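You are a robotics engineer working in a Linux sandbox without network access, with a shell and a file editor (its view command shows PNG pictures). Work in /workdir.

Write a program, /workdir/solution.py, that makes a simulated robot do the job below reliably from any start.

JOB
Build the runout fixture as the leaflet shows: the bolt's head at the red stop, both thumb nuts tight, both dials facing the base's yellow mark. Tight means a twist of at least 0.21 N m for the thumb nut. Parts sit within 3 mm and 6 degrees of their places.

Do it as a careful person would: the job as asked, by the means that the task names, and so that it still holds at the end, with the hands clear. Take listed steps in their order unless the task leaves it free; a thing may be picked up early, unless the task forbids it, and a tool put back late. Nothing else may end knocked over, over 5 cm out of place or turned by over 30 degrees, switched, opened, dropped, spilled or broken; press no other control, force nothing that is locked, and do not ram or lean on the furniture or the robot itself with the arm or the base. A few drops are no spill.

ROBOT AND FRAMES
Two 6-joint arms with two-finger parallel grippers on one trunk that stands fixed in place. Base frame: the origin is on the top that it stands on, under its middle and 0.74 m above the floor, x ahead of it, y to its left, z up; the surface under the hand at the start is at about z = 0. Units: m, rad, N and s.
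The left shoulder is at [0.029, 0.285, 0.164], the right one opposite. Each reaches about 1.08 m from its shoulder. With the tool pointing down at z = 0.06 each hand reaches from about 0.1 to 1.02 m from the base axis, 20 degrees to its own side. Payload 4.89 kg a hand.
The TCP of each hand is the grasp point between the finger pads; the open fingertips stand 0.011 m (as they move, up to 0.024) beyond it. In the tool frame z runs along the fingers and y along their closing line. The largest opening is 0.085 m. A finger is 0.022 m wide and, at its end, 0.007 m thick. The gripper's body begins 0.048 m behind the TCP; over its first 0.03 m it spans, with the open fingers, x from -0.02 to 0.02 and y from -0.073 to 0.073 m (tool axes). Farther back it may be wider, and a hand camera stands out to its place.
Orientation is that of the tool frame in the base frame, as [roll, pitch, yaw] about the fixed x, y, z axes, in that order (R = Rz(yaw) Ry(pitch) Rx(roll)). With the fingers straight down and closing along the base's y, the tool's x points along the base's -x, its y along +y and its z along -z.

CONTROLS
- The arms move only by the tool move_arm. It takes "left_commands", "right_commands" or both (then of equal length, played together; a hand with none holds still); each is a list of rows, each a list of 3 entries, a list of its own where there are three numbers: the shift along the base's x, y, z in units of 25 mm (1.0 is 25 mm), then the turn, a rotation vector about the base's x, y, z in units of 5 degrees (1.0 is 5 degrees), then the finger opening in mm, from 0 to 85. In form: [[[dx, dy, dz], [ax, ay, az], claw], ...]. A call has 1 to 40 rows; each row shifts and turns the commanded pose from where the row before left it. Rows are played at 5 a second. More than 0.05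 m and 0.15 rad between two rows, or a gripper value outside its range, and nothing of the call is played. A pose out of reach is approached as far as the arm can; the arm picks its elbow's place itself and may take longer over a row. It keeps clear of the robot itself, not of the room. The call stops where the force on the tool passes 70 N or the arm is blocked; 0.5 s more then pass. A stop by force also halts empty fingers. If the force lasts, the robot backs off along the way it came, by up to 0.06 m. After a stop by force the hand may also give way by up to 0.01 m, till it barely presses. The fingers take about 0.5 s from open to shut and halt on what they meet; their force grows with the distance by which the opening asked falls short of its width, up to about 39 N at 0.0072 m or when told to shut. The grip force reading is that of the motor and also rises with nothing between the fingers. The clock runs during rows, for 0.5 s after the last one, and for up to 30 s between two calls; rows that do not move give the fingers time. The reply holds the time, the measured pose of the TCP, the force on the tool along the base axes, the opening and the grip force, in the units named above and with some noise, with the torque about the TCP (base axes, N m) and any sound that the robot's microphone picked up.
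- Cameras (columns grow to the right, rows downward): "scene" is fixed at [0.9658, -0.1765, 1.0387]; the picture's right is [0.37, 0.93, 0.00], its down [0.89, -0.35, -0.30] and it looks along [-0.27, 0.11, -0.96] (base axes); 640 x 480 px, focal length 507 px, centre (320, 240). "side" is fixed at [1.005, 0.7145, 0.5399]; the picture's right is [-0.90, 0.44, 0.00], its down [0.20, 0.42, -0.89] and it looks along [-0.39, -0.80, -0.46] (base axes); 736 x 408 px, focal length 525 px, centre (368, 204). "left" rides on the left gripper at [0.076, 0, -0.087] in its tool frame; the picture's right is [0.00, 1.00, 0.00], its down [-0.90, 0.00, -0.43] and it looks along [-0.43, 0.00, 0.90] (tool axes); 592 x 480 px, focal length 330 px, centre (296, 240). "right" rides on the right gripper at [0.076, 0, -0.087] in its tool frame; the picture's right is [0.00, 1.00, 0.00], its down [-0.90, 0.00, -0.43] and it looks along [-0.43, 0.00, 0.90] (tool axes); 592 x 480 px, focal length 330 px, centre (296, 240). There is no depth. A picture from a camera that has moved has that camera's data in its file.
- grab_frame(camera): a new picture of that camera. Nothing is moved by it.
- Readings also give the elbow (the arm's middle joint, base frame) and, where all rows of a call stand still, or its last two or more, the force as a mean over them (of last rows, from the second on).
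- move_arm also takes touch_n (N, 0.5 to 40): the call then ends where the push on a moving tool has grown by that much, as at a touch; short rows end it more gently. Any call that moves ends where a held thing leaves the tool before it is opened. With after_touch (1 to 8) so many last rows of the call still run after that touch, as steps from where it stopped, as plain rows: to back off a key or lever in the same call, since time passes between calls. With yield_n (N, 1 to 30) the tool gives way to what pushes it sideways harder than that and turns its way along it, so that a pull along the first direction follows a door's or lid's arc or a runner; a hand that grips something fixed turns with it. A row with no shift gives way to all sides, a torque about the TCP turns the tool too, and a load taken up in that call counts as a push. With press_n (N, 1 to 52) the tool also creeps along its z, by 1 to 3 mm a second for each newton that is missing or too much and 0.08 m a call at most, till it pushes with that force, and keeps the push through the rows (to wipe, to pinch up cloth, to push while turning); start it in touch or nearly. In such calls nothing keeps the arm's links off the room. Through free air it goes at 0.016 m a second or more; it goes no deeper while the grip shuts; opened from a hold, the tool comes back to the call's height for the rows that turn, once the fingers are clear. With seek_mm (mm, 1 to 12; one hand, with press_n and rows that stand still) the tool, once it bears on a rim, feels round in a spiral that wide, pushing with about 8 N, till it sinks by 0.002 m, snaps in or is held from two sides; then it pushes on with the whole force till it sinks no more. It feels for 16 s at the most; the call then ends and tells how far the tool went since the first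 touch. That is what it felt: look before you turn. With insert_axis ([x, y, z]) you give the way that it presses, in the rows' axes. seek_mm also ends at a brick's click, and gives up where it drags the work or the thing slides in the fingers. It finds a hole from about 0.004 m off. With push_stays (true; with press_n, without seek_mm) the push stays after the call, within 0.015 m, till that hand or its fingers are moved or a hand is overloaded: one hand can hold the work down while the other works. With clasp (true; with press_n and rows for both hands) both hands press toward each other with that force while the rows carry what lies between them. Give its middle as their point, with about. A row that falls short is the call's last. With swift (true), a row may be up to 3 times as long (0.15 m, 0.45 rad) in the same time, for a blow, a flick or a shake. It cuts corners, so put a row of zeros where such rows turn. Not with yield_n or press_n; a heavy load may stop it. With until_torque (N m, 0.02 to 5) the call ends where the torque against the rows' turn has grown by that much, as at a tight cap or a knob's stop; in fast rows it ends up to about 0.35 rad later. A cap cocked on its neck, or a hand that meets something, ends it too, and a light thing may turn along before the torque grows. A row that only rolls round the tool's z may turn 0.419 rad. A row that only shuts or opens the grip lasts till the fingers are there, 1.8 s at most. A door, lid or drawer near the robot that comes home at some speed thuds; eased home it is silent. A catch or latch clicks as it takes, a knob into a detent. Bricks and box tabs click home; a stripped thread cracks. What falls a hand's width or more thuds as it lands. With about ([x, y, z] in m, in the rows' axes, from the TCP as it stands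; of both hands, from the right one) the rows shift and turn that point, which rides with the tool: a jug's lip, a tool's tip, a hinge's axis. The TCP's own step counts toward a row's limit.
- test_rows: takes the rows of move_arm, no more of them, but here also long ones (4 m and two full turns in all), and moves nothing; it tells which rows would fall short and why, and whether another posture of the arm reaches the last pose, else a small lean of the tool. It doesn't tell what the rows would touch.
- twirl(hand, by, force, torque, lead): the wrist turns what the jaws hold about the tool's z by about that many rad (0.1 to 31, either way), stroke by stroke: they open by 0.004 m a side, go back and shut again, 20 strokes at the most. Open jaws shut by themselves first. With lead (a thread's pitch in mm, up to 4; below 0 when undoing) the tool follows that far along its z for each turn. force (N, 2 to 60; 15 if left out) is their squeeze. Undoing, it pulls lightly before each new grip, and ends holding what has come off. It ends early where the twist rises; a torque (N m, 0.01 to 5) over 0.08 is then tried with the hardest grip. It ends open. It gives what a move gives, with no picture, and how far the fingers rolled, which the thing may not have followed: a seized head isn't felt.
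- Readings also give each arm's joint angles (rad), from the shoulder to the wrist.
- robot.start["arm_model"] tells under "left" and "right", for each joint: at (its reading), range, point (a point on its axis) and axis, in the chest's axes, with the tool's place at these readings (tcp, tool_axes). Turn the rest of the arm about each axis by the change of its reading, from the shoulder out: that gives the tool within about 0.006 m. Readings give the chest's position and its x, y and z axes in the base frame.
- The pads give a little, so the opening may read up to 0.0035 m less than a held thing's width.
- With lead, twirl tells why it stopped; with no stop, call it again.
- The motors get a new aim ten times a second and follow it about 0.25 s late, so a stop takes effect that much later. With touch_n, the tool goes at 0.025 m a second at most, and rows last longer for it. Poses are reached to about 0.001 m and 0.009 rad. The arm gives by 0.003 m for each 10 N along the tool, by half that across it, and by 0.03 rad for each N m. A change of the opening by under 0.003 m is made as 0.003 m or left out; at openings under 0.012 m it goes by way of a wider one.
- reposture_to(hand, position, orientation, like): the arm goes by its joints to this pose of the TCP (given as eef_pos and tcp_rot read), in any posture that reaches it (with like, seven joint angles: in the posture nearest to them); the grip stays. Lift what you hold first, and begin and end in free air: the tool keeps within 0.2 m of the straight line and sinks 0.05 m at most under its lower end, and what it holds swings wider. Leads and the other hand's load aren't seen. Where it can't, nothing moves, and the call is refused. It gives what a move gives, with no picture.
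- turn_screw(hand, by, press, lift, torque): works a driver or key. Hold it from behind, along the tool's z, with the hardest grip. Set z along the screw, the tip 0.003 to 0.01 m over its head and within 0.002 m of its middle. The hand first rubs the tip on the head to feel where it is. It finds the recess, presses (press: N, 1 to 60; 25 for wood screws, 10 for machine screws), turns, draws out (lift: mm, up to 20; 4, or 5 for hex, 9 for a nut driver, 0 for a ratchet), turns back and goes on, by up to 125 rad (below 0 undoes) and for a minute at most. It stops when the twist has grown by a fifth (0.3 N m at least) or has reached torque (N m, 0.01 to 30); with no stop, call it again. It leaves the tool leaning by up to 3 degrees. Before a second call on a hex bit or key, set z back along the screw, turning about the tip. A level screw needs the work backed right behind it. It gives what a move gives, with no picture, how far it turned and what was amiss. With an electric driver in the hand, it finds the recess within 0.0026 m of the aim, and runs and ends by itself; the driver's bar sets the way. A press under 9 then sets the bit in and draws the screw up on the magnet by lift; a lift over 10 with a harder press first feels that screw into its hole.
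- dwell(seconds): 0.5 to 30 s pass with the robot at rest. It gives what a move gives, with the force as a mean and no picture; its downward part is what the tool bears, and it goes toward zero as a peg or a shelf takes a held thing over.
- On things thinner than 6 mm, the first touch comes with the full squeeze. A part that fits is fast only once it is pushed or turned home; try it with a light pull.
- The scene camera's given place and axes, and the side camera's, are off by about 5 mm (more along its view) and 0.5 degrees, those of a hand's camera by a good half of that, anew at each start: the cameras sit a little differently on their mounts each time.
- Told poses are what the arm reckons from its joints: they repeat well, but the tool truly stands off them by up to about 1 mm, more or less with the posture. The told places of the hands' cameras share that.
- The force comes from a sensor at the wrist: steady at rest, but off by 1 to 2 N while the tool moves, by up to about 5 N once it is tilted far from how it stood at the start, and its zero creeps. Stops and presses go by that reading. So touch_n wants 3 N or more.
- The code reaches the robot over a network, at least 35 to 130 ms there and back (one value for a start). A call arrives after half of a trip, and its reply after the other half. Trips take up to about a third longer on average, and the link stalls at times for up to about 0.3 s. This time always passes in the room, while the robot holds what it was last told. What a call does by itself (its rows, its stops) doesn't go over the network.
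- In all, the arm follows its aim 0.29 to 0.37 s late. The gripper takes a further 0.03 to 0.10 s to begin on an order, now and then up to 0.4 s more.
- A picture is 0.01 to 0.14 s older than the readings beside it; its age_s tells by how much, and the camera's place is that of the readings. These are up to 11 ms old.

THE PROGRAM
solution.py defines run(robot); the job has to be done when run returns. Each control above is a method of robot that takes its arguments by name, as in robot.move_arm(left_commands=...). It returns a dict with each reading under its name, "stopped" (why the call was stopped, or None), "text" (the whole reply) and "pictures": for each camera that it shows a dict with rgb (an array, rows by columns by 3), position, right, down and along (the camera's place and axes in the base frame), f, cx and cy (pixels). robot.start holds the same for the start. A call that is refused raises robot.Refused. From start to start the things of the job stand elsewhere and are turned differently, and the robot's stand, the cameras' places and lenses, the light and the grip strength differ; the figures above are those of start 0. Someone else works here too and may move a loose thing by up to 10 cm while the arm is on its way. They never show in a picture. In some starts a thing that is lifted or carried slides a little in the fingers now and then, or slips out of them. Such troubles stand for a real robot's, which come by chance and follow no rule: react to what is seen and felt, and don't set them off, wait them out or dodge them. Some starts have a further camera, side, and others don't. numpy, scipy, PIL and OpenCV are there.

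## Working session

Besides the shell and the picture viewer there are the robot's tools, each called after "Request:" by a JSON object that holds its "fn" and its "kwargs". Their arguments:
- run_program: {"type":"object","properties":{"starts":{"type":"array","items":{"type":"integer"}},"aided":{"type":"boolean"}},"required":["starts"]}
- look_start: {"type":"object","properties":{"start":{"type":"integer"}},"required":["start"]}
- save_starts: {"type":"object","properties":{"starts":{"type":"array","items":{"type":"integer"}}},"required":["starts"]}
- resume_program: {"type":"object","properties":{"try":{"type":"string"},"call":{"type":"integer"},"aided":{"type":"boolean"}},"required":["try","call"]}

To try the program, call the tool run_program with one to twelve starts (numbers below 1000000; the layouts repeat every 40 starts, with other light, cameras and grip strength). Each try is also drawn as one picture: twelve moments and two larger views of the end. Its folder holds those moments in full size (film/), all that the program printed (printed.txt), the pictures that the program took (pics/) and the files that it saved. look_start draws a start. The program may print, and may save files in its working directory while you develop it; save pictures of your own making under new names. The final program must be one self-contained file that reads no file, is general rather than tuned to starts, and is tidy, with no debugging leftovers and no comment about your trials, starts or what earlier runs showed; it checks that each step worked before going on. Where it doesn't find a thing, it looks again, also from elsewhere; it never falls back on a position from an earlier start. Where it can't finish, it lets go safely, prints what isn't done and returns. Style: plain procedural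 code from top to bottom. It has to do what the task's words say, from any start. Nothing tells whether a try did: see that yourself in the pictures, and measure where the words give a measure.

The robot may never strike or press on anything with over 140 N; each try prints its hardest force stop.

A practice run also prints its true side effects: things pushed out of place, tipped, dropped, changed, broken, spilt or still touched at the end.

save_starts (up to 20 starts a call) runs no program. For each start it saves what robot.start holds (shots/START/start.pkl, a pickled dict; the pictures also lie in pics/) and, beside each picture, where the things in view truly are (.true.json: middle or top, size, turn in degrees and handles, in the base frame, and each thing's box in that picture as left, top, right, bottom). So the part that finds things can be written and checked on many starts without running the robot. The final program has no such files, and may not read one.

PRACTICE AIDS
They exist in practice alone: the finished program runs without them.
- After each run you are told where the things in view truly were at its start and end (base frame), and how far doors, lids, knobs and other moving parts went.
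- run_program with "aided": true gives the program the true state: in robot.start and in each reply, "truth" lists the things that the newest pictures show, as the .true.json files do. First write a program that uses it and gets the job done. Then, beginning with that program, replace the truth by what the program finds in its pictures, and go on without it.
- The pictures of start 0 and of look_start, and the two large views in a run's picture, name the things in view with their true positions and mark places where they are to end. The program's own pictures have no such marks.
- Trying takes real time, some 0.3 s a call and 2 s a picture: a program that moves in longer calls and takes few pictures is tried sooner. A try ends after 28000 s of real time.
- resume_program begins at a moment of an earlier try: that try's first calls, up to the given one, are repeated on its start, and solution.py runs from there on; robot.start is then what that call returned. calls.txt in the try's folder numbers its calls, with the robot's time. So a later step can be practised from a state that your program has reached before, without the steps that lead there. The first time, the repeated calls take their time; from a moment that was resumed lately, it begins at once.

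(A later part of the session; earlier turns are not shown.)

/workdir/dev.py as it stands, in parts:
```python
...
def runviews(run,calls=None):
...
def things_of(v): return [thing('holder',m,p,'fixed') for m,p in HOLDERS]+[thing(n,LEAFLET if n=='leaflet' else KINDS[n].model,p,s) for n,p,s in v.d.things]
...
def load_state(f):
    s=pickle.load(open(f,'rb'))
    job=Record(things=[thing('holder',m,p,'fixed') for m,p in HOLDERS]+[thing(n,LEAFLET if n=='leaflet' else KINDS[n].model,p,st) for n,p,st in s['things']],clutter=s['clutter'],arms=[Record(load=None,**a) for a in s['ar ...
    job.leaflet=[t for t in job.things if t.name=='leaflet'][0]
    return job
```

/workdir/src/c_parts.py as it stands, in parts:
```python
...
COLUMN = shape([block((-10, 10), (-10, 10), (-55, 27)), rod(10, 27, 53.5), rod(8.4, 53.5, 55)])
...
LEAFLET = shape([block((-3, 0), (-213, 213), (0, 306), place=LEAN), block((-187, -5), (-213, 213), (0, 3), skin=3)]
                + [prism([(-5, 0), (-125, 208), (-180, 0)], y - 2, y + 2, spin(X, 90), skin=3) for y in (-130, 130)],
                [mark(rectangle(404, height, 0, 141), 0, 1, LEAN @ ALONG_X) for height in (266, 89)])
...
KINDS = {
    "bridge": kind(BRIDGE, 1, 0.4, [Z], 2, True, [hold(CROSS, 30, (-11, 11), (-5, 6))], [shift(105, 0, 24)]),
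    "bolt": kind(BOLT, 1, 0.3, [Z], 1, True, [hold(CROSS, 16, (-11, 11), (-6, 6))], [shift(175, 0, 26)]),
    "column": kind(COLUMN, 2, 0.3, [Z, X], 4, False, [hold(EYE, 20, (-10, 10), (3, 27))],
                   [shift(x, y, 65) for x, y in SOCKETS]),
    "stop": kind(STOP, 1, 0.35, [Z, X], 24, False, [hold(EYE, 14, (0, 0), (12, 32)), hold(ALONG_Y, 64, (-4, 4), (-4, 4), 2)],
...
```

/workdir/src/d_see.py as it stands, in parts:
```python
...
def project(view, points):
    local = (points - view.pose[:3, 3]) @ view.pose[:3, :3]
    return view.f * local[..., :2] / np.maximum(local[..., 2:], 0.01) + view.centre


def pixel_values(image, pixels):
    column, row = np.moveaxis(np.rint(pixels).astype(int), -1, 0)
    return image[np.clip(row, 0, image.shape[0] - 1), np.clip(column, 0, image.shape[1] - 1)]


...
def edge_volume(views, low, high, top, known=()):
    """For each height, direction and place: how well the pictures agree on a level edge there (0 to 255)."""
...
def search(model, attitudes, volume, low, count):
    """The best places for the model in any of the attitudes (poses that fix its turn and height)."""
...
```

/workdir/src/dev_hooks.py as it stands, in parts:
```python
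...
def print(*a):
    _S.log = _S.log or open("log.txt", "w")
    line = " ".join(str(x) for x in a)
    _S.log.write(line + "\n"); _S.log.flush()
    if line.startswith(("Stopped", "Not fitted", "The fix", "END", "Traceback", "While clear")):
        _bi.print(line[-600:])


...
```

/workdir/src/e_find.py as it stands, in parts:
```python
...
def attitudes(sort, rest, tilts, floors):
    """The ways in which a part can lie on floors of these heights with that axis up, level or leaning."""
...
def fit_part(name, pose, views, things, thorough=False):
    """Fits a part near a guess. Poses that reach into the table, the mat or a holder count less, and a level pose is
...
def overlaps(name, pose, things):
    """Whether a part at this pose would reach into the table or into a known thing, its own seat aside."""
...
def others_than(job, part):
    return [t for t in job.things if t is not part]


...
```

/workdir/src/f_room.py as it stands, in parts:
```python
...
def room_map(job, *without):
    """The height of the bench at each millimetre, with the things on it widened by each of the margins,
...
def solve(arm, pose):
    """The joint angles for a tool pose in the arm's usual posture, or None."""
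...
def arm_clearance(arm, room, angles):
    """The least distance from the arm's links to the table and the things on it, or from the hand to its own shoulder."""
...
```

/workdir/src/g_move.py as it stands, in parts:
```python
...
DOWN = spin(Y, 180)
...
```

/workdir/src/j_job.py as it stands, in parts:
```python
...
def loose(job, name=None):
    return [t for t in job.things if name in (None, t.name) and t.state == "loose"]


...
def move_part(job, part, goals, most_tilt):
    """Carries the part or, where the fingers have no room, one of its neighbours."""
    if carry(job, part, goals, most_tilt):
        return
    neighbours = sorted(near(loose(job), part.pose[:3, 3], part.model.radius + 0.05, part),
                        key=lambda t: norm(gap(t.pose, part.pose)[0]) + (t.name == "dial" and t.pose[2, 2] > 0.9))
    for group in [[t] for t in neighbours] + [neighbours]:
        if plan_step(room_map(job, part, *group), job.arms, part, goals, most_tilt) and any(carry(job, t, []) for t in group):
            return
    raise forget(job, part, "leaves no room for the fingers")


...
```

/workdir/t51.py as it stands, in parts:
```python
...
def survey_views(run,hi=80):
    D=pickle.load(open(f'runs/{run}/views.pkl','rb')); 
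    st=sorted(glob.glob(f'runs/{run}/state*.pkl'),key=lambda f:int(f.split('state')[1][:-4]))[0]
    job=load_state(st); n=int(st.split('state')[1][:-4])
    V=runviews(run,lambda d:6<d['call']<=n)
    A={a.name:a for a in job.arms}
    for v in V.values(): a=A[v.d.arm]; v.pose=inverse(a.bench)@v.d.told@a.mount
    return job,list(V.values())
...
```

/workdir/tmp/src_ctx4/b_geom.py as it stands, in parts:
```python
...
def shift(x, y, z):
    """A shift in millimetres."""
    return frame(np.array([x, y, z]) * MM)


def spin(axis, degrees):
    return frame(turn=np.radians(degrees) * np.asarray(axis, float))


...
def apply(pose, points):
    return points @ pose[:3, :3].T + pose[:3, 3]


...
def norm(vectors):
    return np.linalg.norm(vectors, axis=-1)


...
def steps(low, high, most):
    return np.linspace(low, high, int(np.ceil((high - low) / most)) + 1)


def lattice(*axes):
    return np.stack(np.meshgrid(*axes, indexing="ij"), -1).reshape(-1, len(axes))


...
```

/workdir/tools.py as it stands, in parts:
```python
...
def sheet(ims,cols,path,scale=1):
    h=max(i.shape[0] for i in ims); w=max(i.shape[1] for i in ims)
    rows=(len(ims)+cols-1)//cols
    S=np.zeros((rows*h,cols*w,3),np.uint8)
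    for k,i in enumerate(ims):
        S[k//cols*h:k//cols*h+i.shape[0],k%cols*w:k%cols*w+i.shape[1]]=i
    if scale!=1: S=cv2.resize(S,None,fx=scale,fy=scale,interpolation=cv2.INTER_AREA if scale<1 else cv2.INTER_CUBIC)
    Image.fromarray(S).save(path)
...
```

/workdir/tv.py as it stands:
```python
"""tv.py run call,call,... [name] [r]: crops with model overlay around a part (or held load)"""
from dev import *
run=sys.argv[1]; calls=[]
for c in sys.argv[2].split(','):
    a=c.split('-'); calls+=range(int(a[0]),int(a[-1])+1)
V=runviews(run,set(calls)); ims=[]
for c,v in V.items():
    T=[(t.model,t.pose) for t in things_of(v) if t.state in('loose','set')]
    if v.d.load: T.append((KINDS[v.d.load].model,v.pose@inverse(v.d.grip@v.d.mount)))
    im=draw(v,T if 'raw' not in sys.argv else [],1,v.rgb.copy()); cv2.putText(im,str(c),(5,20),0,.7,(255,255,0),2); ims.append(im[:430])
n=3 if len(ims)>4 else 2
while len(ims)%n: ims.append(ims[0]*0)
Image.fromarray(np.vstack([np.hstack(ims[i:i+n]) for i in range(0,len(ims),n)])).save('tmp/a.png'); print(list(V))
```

```bash
cd /workdir; cut -c1-200 runs/026_start32/log.txt | sed -n 262,335p; echo; cut -c1-700 runs/026_start28/log.txt | sed -n 44,56p
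```

```text
  #462 t765 slide washer at[-0.3  0.  14.6] d[0. 0. 0.] r[0. 0. 0.] s0.55
  #463 t768 l n10 {'touch_n': 4} at[  0.3 130.3 135.7] err[0.5 0.1 4.1] F[0.5 0.4 0.8] T[-4. -2.  0.] g42.3 w25.5 stopped in row 10 (left hand): the force on the tool changed by as much as was asked; 
  #463 t768 lowered washer at[  0.3 130.3 135.7] d[0.5 0.1 1.1] r[0.1 0.3 0.2] s0.00
  #467 t772 glance washer at[  0.3 129.7 114. ] d[ 0.3 -0.3  0. ] r[0.  0.  2.4] s0.41
CHECKPOINT call 467 done 15 t772 cpu136 missing []
  #473 t782 located nut at[ 36.5 330.8  18. ] d[-0.3 -0.4 -0. ] r[-0.  -0.  14.2] s0.52
plan nut left True 1.4 0.0 0.0 28 42 44 [ 0.  0. 22.]
  #475 t786 glance nut at[ 36.  331.6  18. ] d[-0.5  0.9  0. ] r[ 0.  -0.   0.2] s0.30
Trying again: the nut has been moved.
   (at #475 t786)
  #488 t804 found nut at[ 36.9 330.9  18. ] d[0. 0. 0.] r[0. 0. 0.] s0.56 up[-0.  0.  1.]
CHECKPOINT call 488 done 15 t804 cpu142 missing []
  #494 t813 located nut at[ 36.4 330.9  18. ] d[-0.5 -0.  -0. ] r[-0.  -0.  16.5] s0.49
plan nut left True 1.4 0.0 0.0 28 42 44 [ 0.  0. 22.]
  #496 t816 glance nut at[ 36.4 330.9  18. ] d[-0. -0.  0.] r[0.  0.  4.5] s0.25
Trying again: the nut has been moved.
   (at #496 t816)
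  #509 t835 found nut at[ 36.9 331.1  18. ] d[0. 0. 0.] r[0. 0. 0.] s0.53 up[-0.  0.  1.]
CHECKPOINT call 509 done 15 t835 cpu147 missing []
  #515 t844 located nut at[ 37.3 330.5  18. ] d[ 0.4 -0.6 -0. ] r[-0.  -0.   6.6] s0.51
plan nut left True 1.4 0.0 0.0 28 42 44 [ 0.  0. 22.]
  #517 t848 glance nut at[ 37.3 330.5  18. ] d[0. 0. 0.] r[0. 0. 0.] s0.00
Trying again: the nut has been moved.
   (at #517 t848)
  #530 t866 found nut at[ 36.7 330.9  18. ] d[0. 0. 0.] r[0. 0. 0.] s0.50 up[-0.  0.  1.]
CHECKPOINT call 530 done 15 t866 cpu153 missing []
  #536 t875 located dial at[-12.7 315.   81. ] d[-0.1  0.3 -0.4] r[ 0.  -0.1 -0.4] s0.54
  #536 t875 located nut at[ 36.3 330.7  18. ] d[-0.4 -0.2 -0. ] r[-0.  -0.   1.8] s0.49
plan nut left True 1.4 0.0 0.0 28 42 44 [ 0.  0. 22.]
  #538 t879 glance nut at[ 35.5 330.1  18. ] d[-0.8 -0.7  0. ] r[-0.   0.  -0.2] s0.23
Trying again: the nut has been moved.
   (at #538 t879)
  #551 t898 found nut at[ 36.9 331.   18. ] d[0. 0. 0.] r[0. 0. 0.] s0.47 up[-0. -0.  1.]
CHECKPOINT call 551 done 15 t898 cpu159 missing []
  #557 t907 located nut at[ 36.9 330.7  18. ] d[-0.  -0.4 -0. ] r[ 0.  -0.  16.6] s0.51
plan nut left True 1.4 0.0 0.0 28 42 44 [ 0.  0. 22.]
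  #559 t911 glance nut at[ 36.9 330.7  18. ] d[0. 0. 0.] r[0. 0. 0.] s0.00
Trying again: the nut has been moved.
   (at #559 t911)
  #572 t929 found nut at[ 36.9 331.   18. ] d[0. 0. 0.] r[0. 0. 0.] s0.43 up[-0.  0.  1.]
CHECKPOINT call 572 done 15 t929 cpu167 missing []
  #578 t940 located nut at[ 36.3 330.6  18. ] d[-0.6 -0.4 -0. ] r[-0.  -0.   3.5] s0.51
plan nut left True 1.4 0.0 0.0 28 42 44 [ 0.  0. 22.]
  #580 t943 glance nut at[ 36.5 331.6  18. ] d[0.1 1.  0. ] r[0. 0. 0.] s0.05
Trying again: the nut has been moved.
   (at #580 t943)
  #593 t962 found nut at[ 37. 331.  18.] d[0. 0. 0.] r[0. 0. 0.] s0.42 up[-0.  0.  1.]
CHECKPOINT call 593 done 15 t962 cpu174 missing []
  #599 t974 located nut at[ 36.4 331.1  18. ] d[-0.6  0.1 -0. ] r[ 0. -0. 16.] s0.50
plan nut left True 1.4 0.0 0.0 28 42 44 [ 0.  0. 22.]
  #601 t977 glance nut at[ 36.6 331.9  18. ] d[0.3 0.8 0. ] r[-0.  -0.  -0.3] s0.30
Trying again: the nut has been moved.
   (at #601 t977)
  #614 t996 found nut at[ 37.  330.9  18. ] d[0. 0. 0.] r[0. 0. 0.] s0.38 up[-0. -0.  1.]
CHECKPOINT call 614 done 15 t996 cpu181 missing []
  #620 t1006 located nut at[ 36.4 330.7  18. ] d[-0.6 -0.2 -0. ] r[-0.  -0.  -0.1] s0.50
plan nut left True 1.4 0.0 0.0 28 42 44 [ 0.  0. 22.]
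  #622 t1010 glance nut at[ 36.4 331.6  18. ] d[-0.   0.9  0. ] r[-0.  -0.  -1.5] s0.29
Trying again: the nut has been moved.
   (at #622 t1010)
  #635 t1028 found nut at[-26.1  84.9  84.5] d[0. 0. 0.] r[0. 0. 0.] s0.36 up[-1. -0. -0.]
CHECKPOINT call 635 done 15 t1028 cpu191 missing []
Trying again: the nut leaves no room for the fingers.
   (at #635 t1028)
CHECKPOINT call 648 done 15 t1054 cpu199 missing ['nut']
  #698 t1127 found nut at[ 37.2 331.   18. ] d[0. 0. 0.] r[0. 0. 0.] s0.39 up[0. 0. 1.]
CHECKPOINT call 698 done 15 t1127 cpu219 missing []
  #704 t1149 located nut at[ 37.2 331.   18. ] d[ 0. -0. -0.] r[-0.   0.   3.1] s0.51
plan nut left True 1.4 0.0 0.0 28 42 44 [ 0.  0. 22.]
  #706 t1152 glance nut at[ 36.7 330.5  18. ] d[-0.5 -0.5  0. ] r[ 0.  -0.   2.6] s0.40
  #707 t1154 l n4 {'touch_n': 6} at[ 37.3 330.7  40.5] err[ 0.  -0.3  0.1] F[ 0.  -0.1  0.3] T[ 4. -3. -3.] g0.0 w42.3  
  #712 t1162 slide nut at[-0.3  0.  22.6] d[0. 0. 0.] r[0. 0. 0.] s0.29
  #713 t1165 l n11 {'touch_n': 4} at[   0.8 -129.8  155.5] err[ 1.   0.3 11.9] F[0.  0.  0.6] T[7. 0. 1.] g42.2 w27.7 stopped in row 10 (left hand): the force on the tool changed by as much as was ask
  #713 t1165 lowered nut at[   0.8 -129.8  155.5] d[1.  0.3 8.9] r[ 0.1 -0.2  0.1] s0.00

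  #121 t226 l n8 {'press_n': 9, 'yield_n': 1.5, 'insert_axis': [0, 0, -1]} at[-27.4 231.   90.7] err[-0.1  0.6 -2.6] F[0.4 0.6 7.2] T[10. -5.  7.] g37.7 w52.1  
  #121 t226 pressed dial at[-27.4 231.   90.7] d[0.3 0.1 0.8] r[-0.2 -0.8  0.3] s0.00
  #125 t231 glance dial at[-14.7 225.3  81.9] d[-0.1  0.2  0. ] r[0.  0.  0.6] s0.49
CHECKPOINT call 125 done 0 t231 cpu109 missing []
  #131 t241 located dial at[-124.6  372.6   10.6] d[0.3 0.8 0. ] r[-0.   0.   0.7] s0.45
plan dial left True 3.8 60.0 41.0 54 70 70 [-6.  0. 12.]
  #132 t247 l n21 {} at[-129.3  368.   197.4] err[  0.6   0.9 147.4] F[3.  3.1 1.3] T[-26.  38.   7.] g0.0 w70.3  left hand out of reach, approached as far as the arm can: row 15 (row 15: the arm would meet the robot's body; short by 0.002 m and 0.07 rad) left joints allow a turn about the tool's z of: [1.047, -4.887]
Trying again: the left arm did not get there (it fell short).
   (at #132 t247)
  #139 t271 located dial at[-124.8  372.    10.6] d[-0.3 -0.5 -0. ] r[ 0. -0. -1.] s0.47
plan dial left False 4.3 0.0 0.0 54 70 70 [-0. -0. 12.]
  #141 t282 glance dial at[-125.1  372.2   10.6] d[-0.2  0.2  0. ] r[-0. -0.  0.] s0.47
  #142 t284 l n7 {'touch_n': 6} at[-123.5  373.1   23.2] err[1.3 1.  0.2] F[ 0.5 -0.2  0.3] T[3. 6. 1.] g0.1 w70.3  
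```

```bash
cd /workdir; python tv.py 026_start29 498-516,593-597
```

```text
[498, 501, 506, 508, 510, 512, 514, 516, 593, 595, 597]
```

View /workdir/tmp/a.png

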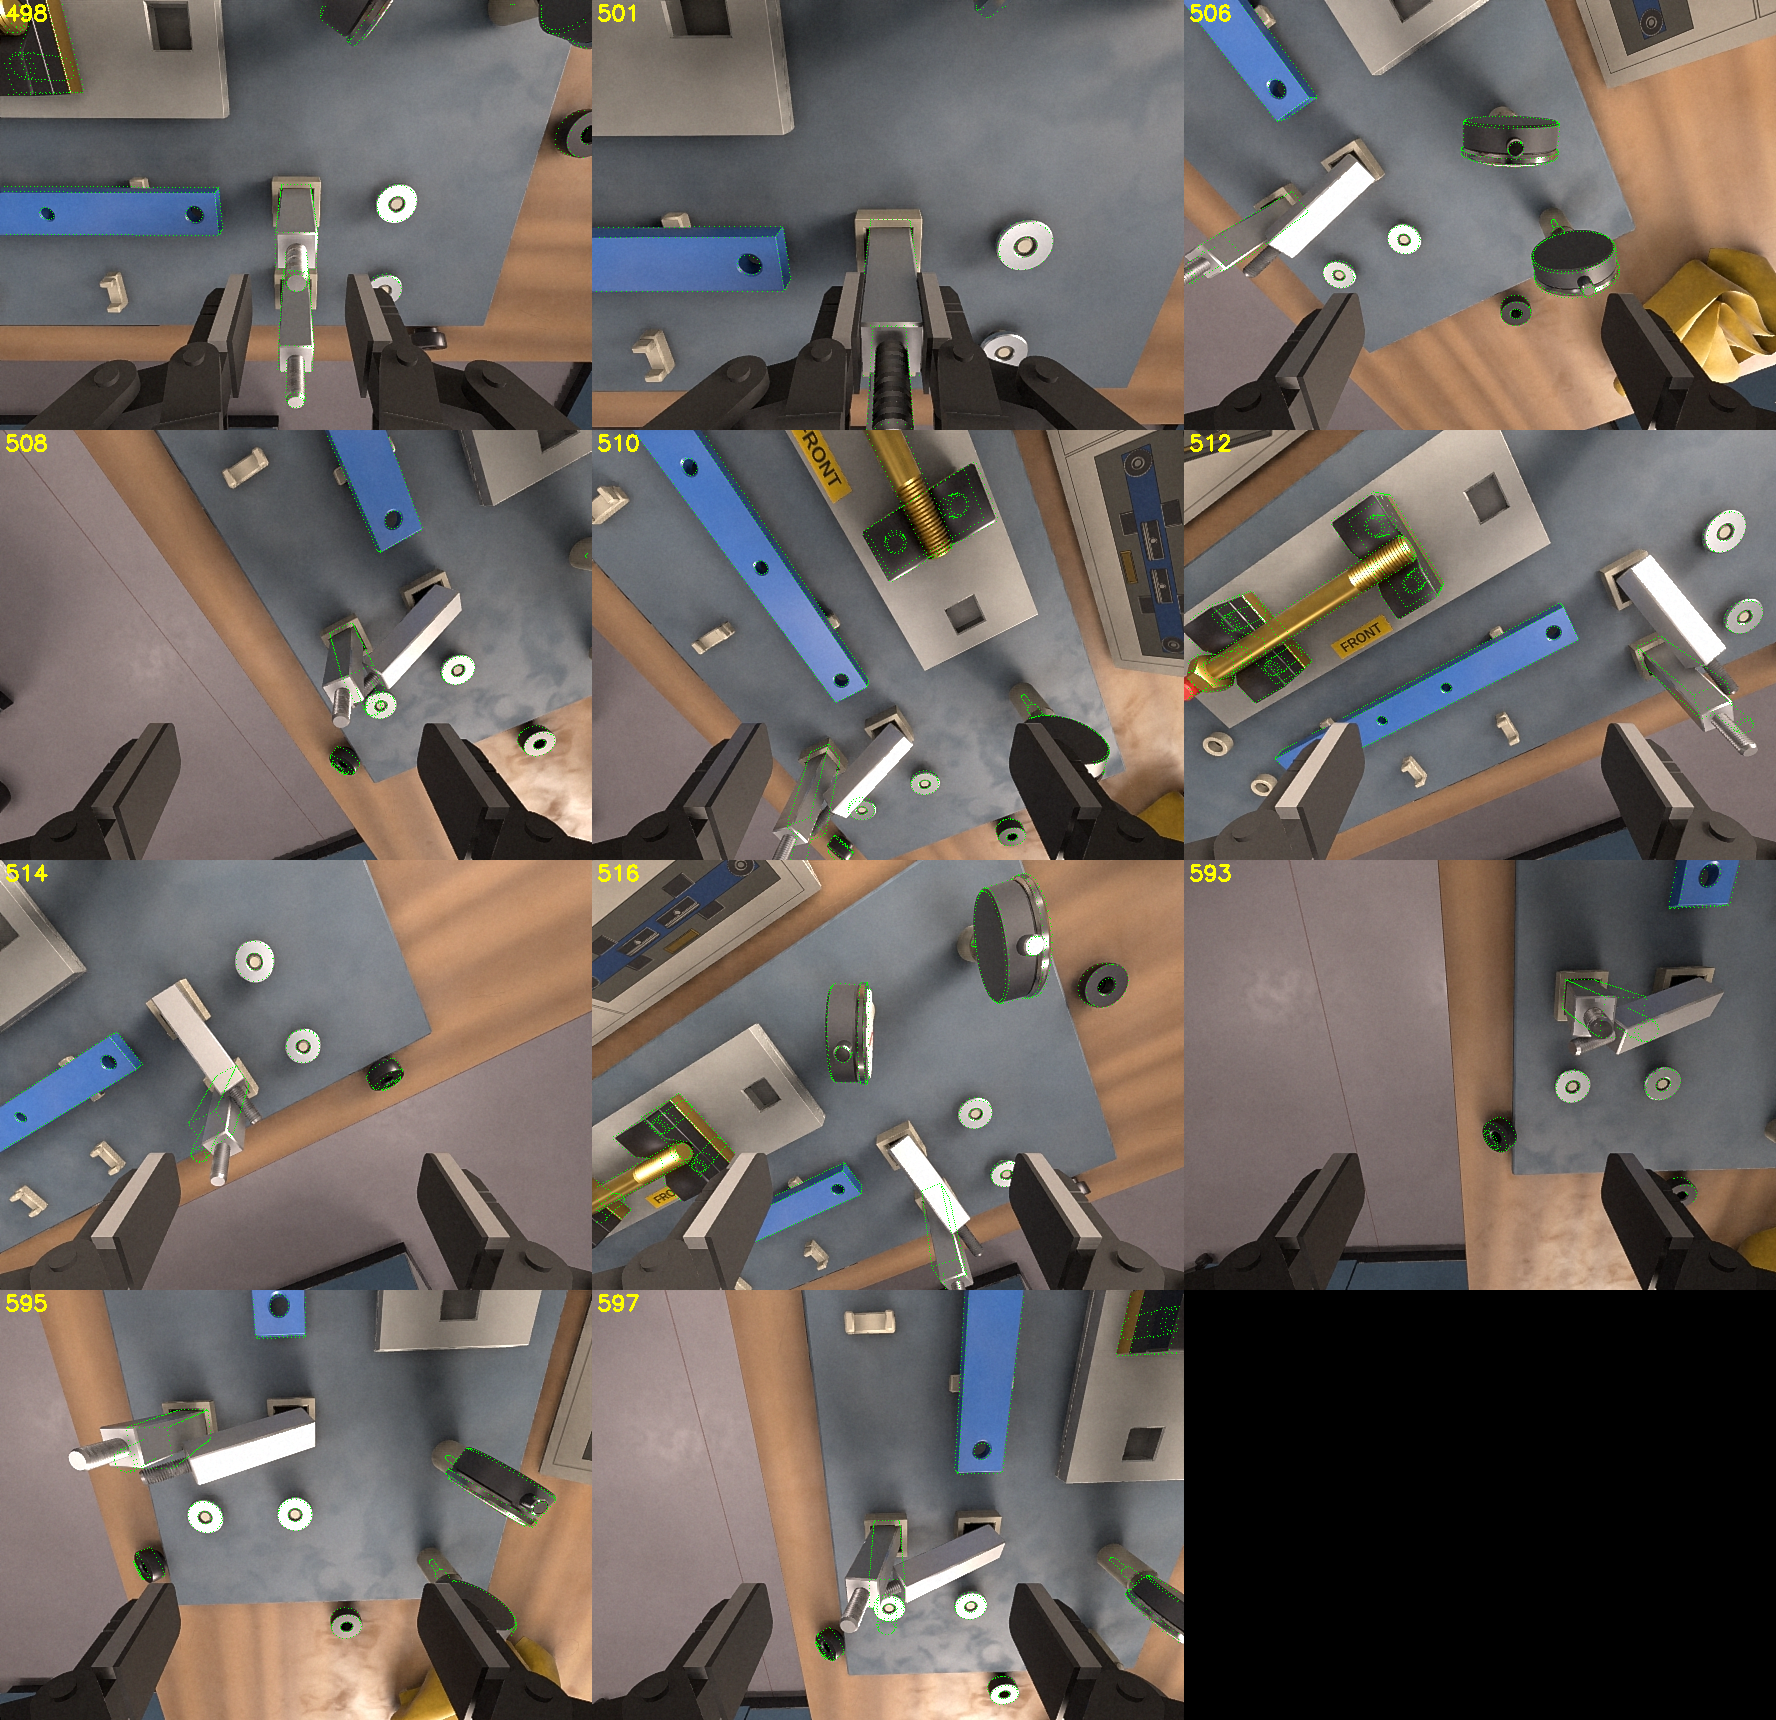

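```bash
cd /workdir; cat > t64.py <<'EOF'
from dev import *
run='026_start29'
V=list(runviews(run,set(range(506,517))).values())
job=load_state(f'runs/{run}/state489.pkl'); job.things=things_of(V[0])
other=[t for t in loose(job,'column')][0]
p,s=fit_part('column',other.pose,V,others_than(job,other),True); print('neighbour',p[:3,3]*1000,p[:3,2]*100,s)
low=np.array([.095-.16,.185-.16]); t0=time.time()
for refit in (0,1):
  if refit: other.pose=p
  vol=edge_volume(V,low,low+.32,.12,job.things)
  for floors in ((0,10,30),(0,10,20,30)):
    for rest in (Z,X):
        G=search(COLUMN,attitudes(KINDS['column'],rest,(0,15,30,45),floors),vol,low,16)
        for i,g in enumerate(G):
            if norm(g[:3,3]-[.138,.209,.05])<.035:
                q,s=fit_part('column',g,V,job.things)
                print(refit,floors,rest,i,g[:3,3]*1000,g[:3,2]*100,overlaps('column',g,job.things),'->',q[:3,3]*1000,q[:3,2]*100,round(s,2),overlaps('column',q,job.things),round(time.time()-t0))
EOF
python t64.py; python tv.py 026_start32 475,496,517,538,559,706
```

```text
neighbour [172.5 195.3  66.4] [35.3  1.9 93.5] 0.27409312121241397
0 (0, 10, 30) [1. 0. 0.] 0 [137.5 207.5  51.4] [82.6 15.7 54.2] True -> [138.9 208.3  49.5] [90.  17.  40.2] 0.57 True 5
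0 (0, 10, 30) [1. 0. 0.] 1 [115.  205.   37.7] [-86.8 -24.4 -43.3] True -> [138.8 208.3  49.5] [90.  17.1 40.1] 0.58 True 6
0 (0, 10, 30) [1. 0. 0.] 3 [140.  192.5  48.7] [-96.4  -5.3 -25.9] True -> [139.  192.7  50.3] [95.6 12.  26.7] 0.23 True 7
0 (0, 10, 30) [1. 0. 0.] 5 [125.  190.   48.7] [-95.1 -17.1 -25.9] True -> [128.3 189.6  49.8] [-90.8 -17.  -38.2] 0.27 True 8
0 (0, 10, 30) [1. 0. 0.] 12 [115.  190.   41.2] [-85.2 -15.3 -50. ] True -> [140.3 193.6  52.4] [90.2 16.4 39.9] 0.32 True 8
0 (0, 10, 20, 30) [1. 0. 0.] 0 [137.5 207.5  46.7] [95.3 17.2 25. ] False -> [138.8 208.3  49.5] [90.  17.1 40. ] 0.58 True 14
0 (0, 10, 20, 30) [1. 0. 0.] 1 [115.  202.5  39.7] [-92.5 -28.7 -25. ] False -> [138.8 208.3  49.5] [90.  17.1 40.1] 0.58 True 15
0 (0, 10, 20, 30) [1. 0. 0.] 2 [142.5 197.5  55. ] [88.3 18.3 43.3] True -> [140.8 197.2  50. ] [90.4 16.4 39.5] 0.31 True 15
0 (0, 10, 20, 30) [1. 0. 0.] 5 [125.  190.   48.7] [-95.1 -17.1 -25.9] True -> [128.3 189.6  49.8] [-90.8 -17.  -38.2] 0.27 True 16
0 (0, 10, 20, 30) [1. 0. 0.] 12 [115.  190.   41.2] [-85.2 -15.3 -50. ] True -> [140.3 193.6  52.4] [90.2 16.4 39.9] 0.32 True 17
1 (0, 10, 30) [0. 0. 1.] 12 [140. 210.  46.] [68.6 17.2 70.7] True -> [142.4 209.6  46.6] [69.9 21.1 68.3] 0.09 True 19
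1 (0, 10, 30) [1. 0. 0.] 0 [137.5 207.5  51.4] [82.6 15.7 54.2] True -> [138.8 208.3  49.5] [89.9 17.1 40.2] 0.59 True 22
1 (0, 10, 30) [1. 0. 0.] 1 [115.  205.   37.7] [-86.8 -24.4 -43.3] True -> [138.8 208.3  49.5] [89.9 17.1 40.2] 0.59 True 23
1 (0, 10, 30) [1. 0. 0.] 5 [135.  227.5  23.7] [90.  43.6  0. ] True -> [135.  227.6  23.6] [90.2 43.2  0. ] 0.06 True 23
1 (0, 10, 30) [1. 0. 0.] 10 [115.  190.   41.2] [-85.2 -15.3 -50. ] True -> [140.3 193.6  52.4] [90.3 16.5 39.8] 0.32 True 24
1 (0, 10, 20, 30) [0. 0. 1.] 12 [140. 210.  46.] [68.6 17.2 70.7] True -> [142.4 209.6  46.6] [69.9 21.1 68.3] 0.09 True 26
1 (0, 10, 20, 30) [1. 0. 0.] 0 [137.5 207.5  46.7] [95.3 17.2 25. ] False -> [138.8 208.3  49.5] [90.  17.1 40.1] 0.59 True 29
1 (0, 10, 20, 30) [1. 0. 0.] 1 [115.  202.5  39.7] [-92.5 -28.7 -25. ] False -> [138.8 208.3  49.5] [89.9 17.1 40.2] 0.59 True 30
1 (0, 10, 20, 30) [1. 0. 0.] 4 [135.  227.5  23.7] [90.  43.6  0. ] True -> [135.  227.6  23.6] [90.2 43.2  0. ] 0.06 True 30
1 (0, 10, 20, 30) [1. 0. 0.] 8 [115.  190.   41.2] [-85.2 -15.3 -50. ] True -> [140.3 193.6  52.4] [90.3 16.5 39.8] 0.32 True 31
[475, 496, 517, 538, 559, 706]
```

View /workdir/tmp/a.png

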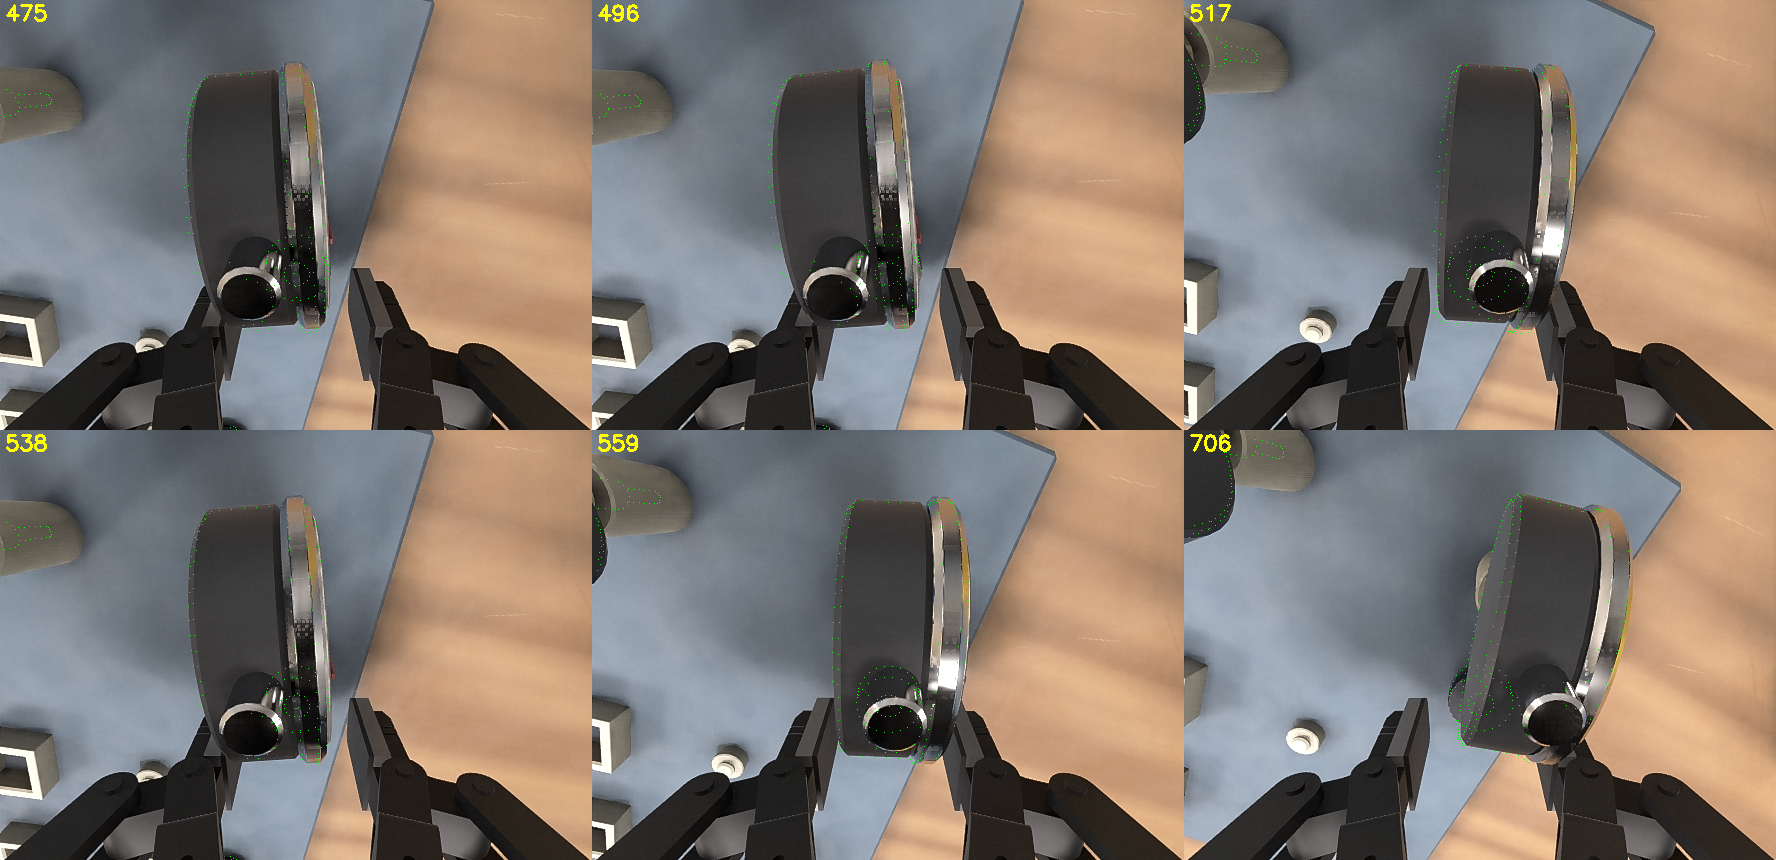

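```bash
cd /workdir; cat > t65.py <<'EOF'
from t51 import *
runs=sys.argv[1:]
rows=[]
for run in runs:
    job,V=survey_views(run)
    row=[]
    for side in (1,-1):
        v=[v for v in V if v.d.arm==('left' if side>0 else 'right')]
        v=min(v,key=lambda v:norm(v.pose[:2,3]-[-0.08,0.42*side]))
        L=np.log(cv2.GaussianBlur(v.rgb.astype(np.float32),(0,0),1.5)+12)
        ch=np.dstack([L[...,0]-L[...,1],L[...,2]-L[...,1]])
        border=lattice(steps(-0.05,0.2,0.01),[-0.38,0.38],[0])
        wood=np.median(np.concatenate([ (lambda q:np.c_[q[:,0]-q[:,1],q[:,2]-q[:,1]])(np.log(pixel_values(w.rgb,project(w,border))[pixel_values(w.open,project(w,border))>0].astype(float)+12)) for w in V if w.d.arm==v.d.arm]),0)
        matp=lattice(steps(-0.06,0.2,0.02),[-0.34,0.34],[0.01])
        mat=np.median(np.concatenate([ (lambda q:np.c_[q[:,0]-q[:,1],q[:,2]-q[:,1]])(np.log(pixel_values(w.rgb,project(w,matp))[pixel_values(w.open,project(w,matp))>0].astype(float)+12)) for w in V if w.d.arm==v.d.arm]),0)
        print(run,side,wood*100,mat*100)
        d=ch-wood
        H=np.histogram2d(d[:430,:,1].ravel(),d[:430,:,0].ravel(),215,[[-1.2,1.2],[-1.2,1.2]])[0]
        H=np.uint8(np.clip(np.log1p(H)*40,0,255)); H=np.dstack([H]*3)
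        for k in range(-4,5): 
            c=int(107.5+k*0.25/2.4*215); H[c,:,2]=120; H[:,c,2]=120
        row+=[cv2.resize(v.rgb[:430],(296,215)),H]
    rows.append(np.hstack(row))
tools.sheet(rows,2,'tmp/a.png')
EOF
python t65.py 026_start16 026_start27 026_start28 026_start29 026_start30 026_start31 026_start32 026_start33 025_start22 025_start26 025_start10 025_start13
```

```text
026_start16 1 [ 21.7 -17. ] [-4.6  6.7]
026_start16 -1 [ 21.  -11.8] [-5.6  7. ]
026_start27 1 [ 21.4 -17.2] [-5.2  8. ]
026_start27 -1 [ 23.3 -22.7] [-6.6  6.4]
026_start28 1 [ 21.2 -24.9] [-7.7  4. ]
026_start28 -1 [ 19.7 -26.9] [-8.2  1.7]
026_start29 1 [ 25.5 -23.1] [-1.8  3.1]
026_start29 -1 [ 22.3 -19.4] [-5.4  8.5]
026_start30 1 [ 21.9 -23.6] [-5.9  3.9]
026_start30 -1 [ 23.5 -24.3] [-5.2  4.9]
026_start31 1 [ 19.2 -17.5] [-4.7  6.7]
026_start31 -1 [ 22.6 -25.1] [-7.8  6.4]
026_start32 1 [ 21.3 -21.8] [-7.3  7.8]
026_start32 -1 [ 28.4 -25.1] [-0.7  3.8]
026_start33 1 [ 22.9 -25.6] [-6.3  3.7]
026_start33 -1 [ 25.6 -26.8] [-3.7  3.3]
025_start22 1 [ 18.5 -19.6] [-9.2  7.7]
025_start22 -1 [ 20.1 -19.8] [-10.2  11.2]
025_start26 1 [ 20.5 -20.2] [-8.3  8.1]
025_start26 -1 [ 15.4 -16.4] [-13.8  12.6]
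025_start10 1 [ 17. -17.] [-8.9  6.3]
025_start10 -1 [ 22.5 -22.3] [-7.5  7.9]
025_start13 1 [ 26.3 -20.5] [-1.8  7.3]
025_start13 -1 [ 22.5 -20. ] [-3.7  4.3]
```

View /workdir/tmp/a.png

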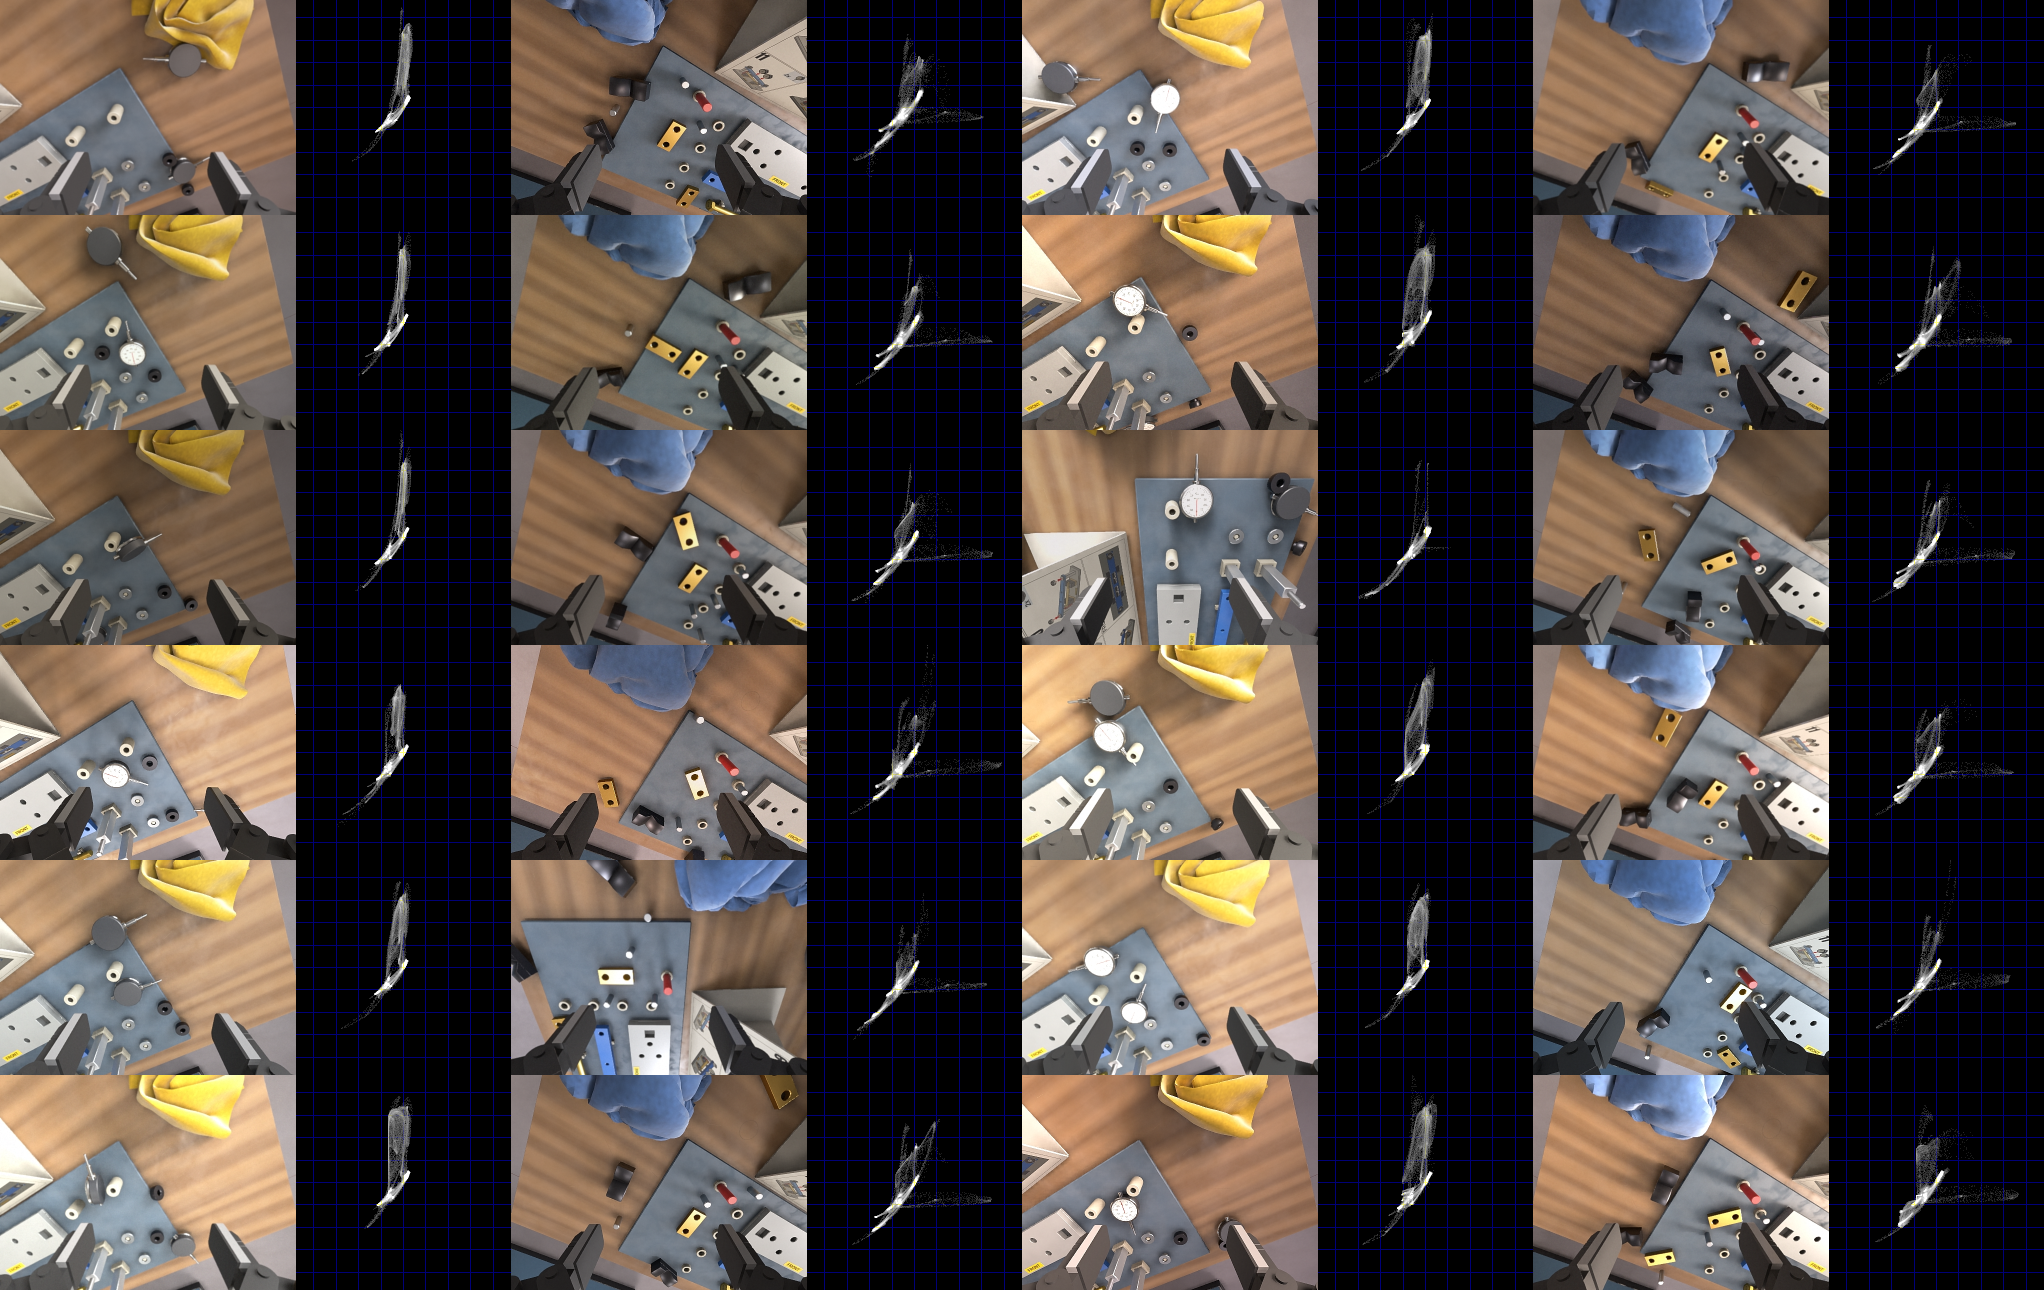

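```bash
cd /workdir; for r in runs/025_start* runs/026_start* runs/023_start*; do echo -n "$r: "; awk '/done 19/{f=1} f&&/located/{printf "%s %s  ", $4, $NF}' $r/log.txt; echo; done; cat > t66.py <<'EOF'
from dev import *
import itertools
J={}
for run in sorted(glob.glob('runs/02[0-6]_start*')):
    st=sorted(glob.glob(f'{run}/state*.pkl'),key=lambda f:int(f.split('state')[1][:-4]))
    if not st: continue
    n=int(run.split('start')[1])%40
    try: job=load_state(st[0])
    except Exception: continue
    J[n]=job
print(sorted(J))
R={n:room_map(j,*[t for t in j.things if t.state=='loose']) for n,j in J.items()}
for n in R: R[n].heights=None
for x,y,z,pitch in [(0.09,0,.48,55),(0.15,.08,.48,55),(0.04,.04,.48,50),(0.04,0,.55,45),(0.0,0,.58,40),(0.0,.05,.58,40),(-.03,0,.6,35),(0.04,.08,.55,45),(0.09,.1,.55,50),(0.05,0,.6,45)]:
    out=[]
    for n,j in J.items():
        arm=j.arms[0]
        pose=spin(Y,pitch)@DOWN; pose[:3,3]=np.array([x,-y,z])-pose[:3,:3]@arm.mount[:3,3]
        a=solve(arm,pose); out.append(np.nan if a is None else arm_clearance(arm,R[n],a)*1000)
    v=Record(pose=pose@arm.mount,f=330,centre=np.array([296,240]))
    px=project(v,apply(shift(-95,0,0),LEAFLET.solids[0].corners))
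    print((x,y,z,pitch),np.sort(out)[:6].round(),np.isnan(out).sum(),'px',px.min(0).round(),px.max(0).round())
EOF
python t66.py
```

```text
runs/025_start10: bridge s0.51  nut s0.54  nut s0.50  dial s0.46  dial s0.48  leaflet s0.49  
runs/025_start13: bridge s0.58  nut s0.54  nut s0.54  dial s0.56  dial s0.56  
runs/025_start15: bridge s0.58  nut s0.51  nut s0.52  dial s0.54  dial s0.53  leaflet s0.53  
runs/025_start16: 
runs/025_start17: bridge s0.61  nut s0.51  nut s0.55  dial s0.53  dial s0.54  
runs/025_start18: bridge s0.57  nut s0.52  nut s0.49  dial s0.51  dial s0.52  leaflet s0.56  
runs/025_start20: bridge s0.58  nut s0.51  nut s0.53  dial s0.53  dial s0.55  
runs/025_start22: bridge s0.55  nut s0.50  nut s0.53  dial s0.52  dial s0.51  leaflet s0.51  
runs/025_start23: bridge s0.60  nut s0.52  nut s0.54  dial s0.54  dial s0.56  leaflet s0.43  
runs/025_start25: bridge s0.50  nut s0.49  nut s0.50  dial s0.48  dial s0.50  
runs/025_start26: bridge s0.58  nut s0.53  nut s0.54  dial s0.53  dial s0.54  
runs/025_start9: 
runs/026_start16: bridge s0.36  leaflet s0.41  
runs/026_start27: 
runs/026_start28: bridge s0.54  nut s0.50  nut s0.50  dial s0.49  dial s0.47  
runs/026_start29: 
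runs/026_start30: bridge s0.51  nut s0.51  nut s0.51  dial s0.49  dial s0.50  leaflet s0.47  
runs/026_start31: bridge s0.55  nut s0.51  nut s0.51  dial s0.52  dial s0.52  leaflet s0.48  
runs/026_start32: bridge s0.58  nut s0.56  nut s0.53  dial s0.54  dial s0.56  leaflet s0.56  
runs/026_start33: bridge s0.56  nut s0.49  nut s0.53  dial s0.53  dial s0.53  
runs/023_start1: bridge s0.56  nut s0.50  nut s0.53  dial s0.49  dial s0.51  leaflet s0.45  
runs/023_start10: 
runs/023_start11: bridge s0.50  nut s0.50  nut s0.52  dial s0.50  dial s0.51  leaflet s0.43  
runs/023_start21: bridge s0.55  nut s0.53  nut s0.51  dial s0.50  dial s0.52  leaflet s0.50  
runs/023_start24: bridge s0.51  nut s0.48  nut s0.52  dial s0.51  dial s0.51  leaflet s0.43  
runs/023_start3: bridge s0.57  nut s0.49  nut s0.53  dial s0.51  dial s0.52  leaflet s0.55  
runs/023_start5: bridge s0.48  nut s0.47  nut s0.43  dial s0.45  dial s0.46  leaflet s0.37  
runs/023_start9: 
[1, 2, 3, 5, 6, 7, 8, 9, 10, 11, 12, 13, 14, 15, 16, 17, 18, 20, 21, 22, 23, 24, 25, 26, 27, 28, 29, 30, 31, 32, 33]
(0.09, 0, 0.48, 55) [12. 14. 21. 23. 23. 24.] 23 px [96. 66.] [493. 291.]
(0.15, 0.08, 0.48, 55) [-8. -8. -7. -6.  1. nan] 26 px [181.  35.] [546. 256.]
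(0.04, 0.04, 0.48, 50) [42. 47. 51. 51. 51. 52.] 0 px [114.  60.] [559. 293.]
(0.04, 0, 0.55, 45) [44. 46. 48. 49. 49. 49.] 22 px [102.  82.] [487. 275.]
(0.0, 0, 0.58, 40) [50. 64. 66. 67. 67. 68.] 17 px [104.  96.] [486. 272.]
(0.0, 0.05, 0.58, 40) [64. 65. 66. 67. 67. 69.] 16 px [149.  96.] [531. 272.]
(-0.03, 0, 0.6, 35) [69. 69. 69. 69. 69. 69.] 17 px [103.  97.] [486. 261.]
(0.04, 0.08, 0.55, 45) [45. 47. 48. 49. 49. 53.] 5 px [175.  81.] [559. 275.]
(0.09, 0.1, 0.55, 50) [ 9. 10. 17. 18. 19. 19.] 23 px [202.  85.] [552. 276.]
(0.05, 0, 0.6, 45) [26. 26. 27. 30. 37. nan] 26 px [126. 106.] [464. 276.]
```

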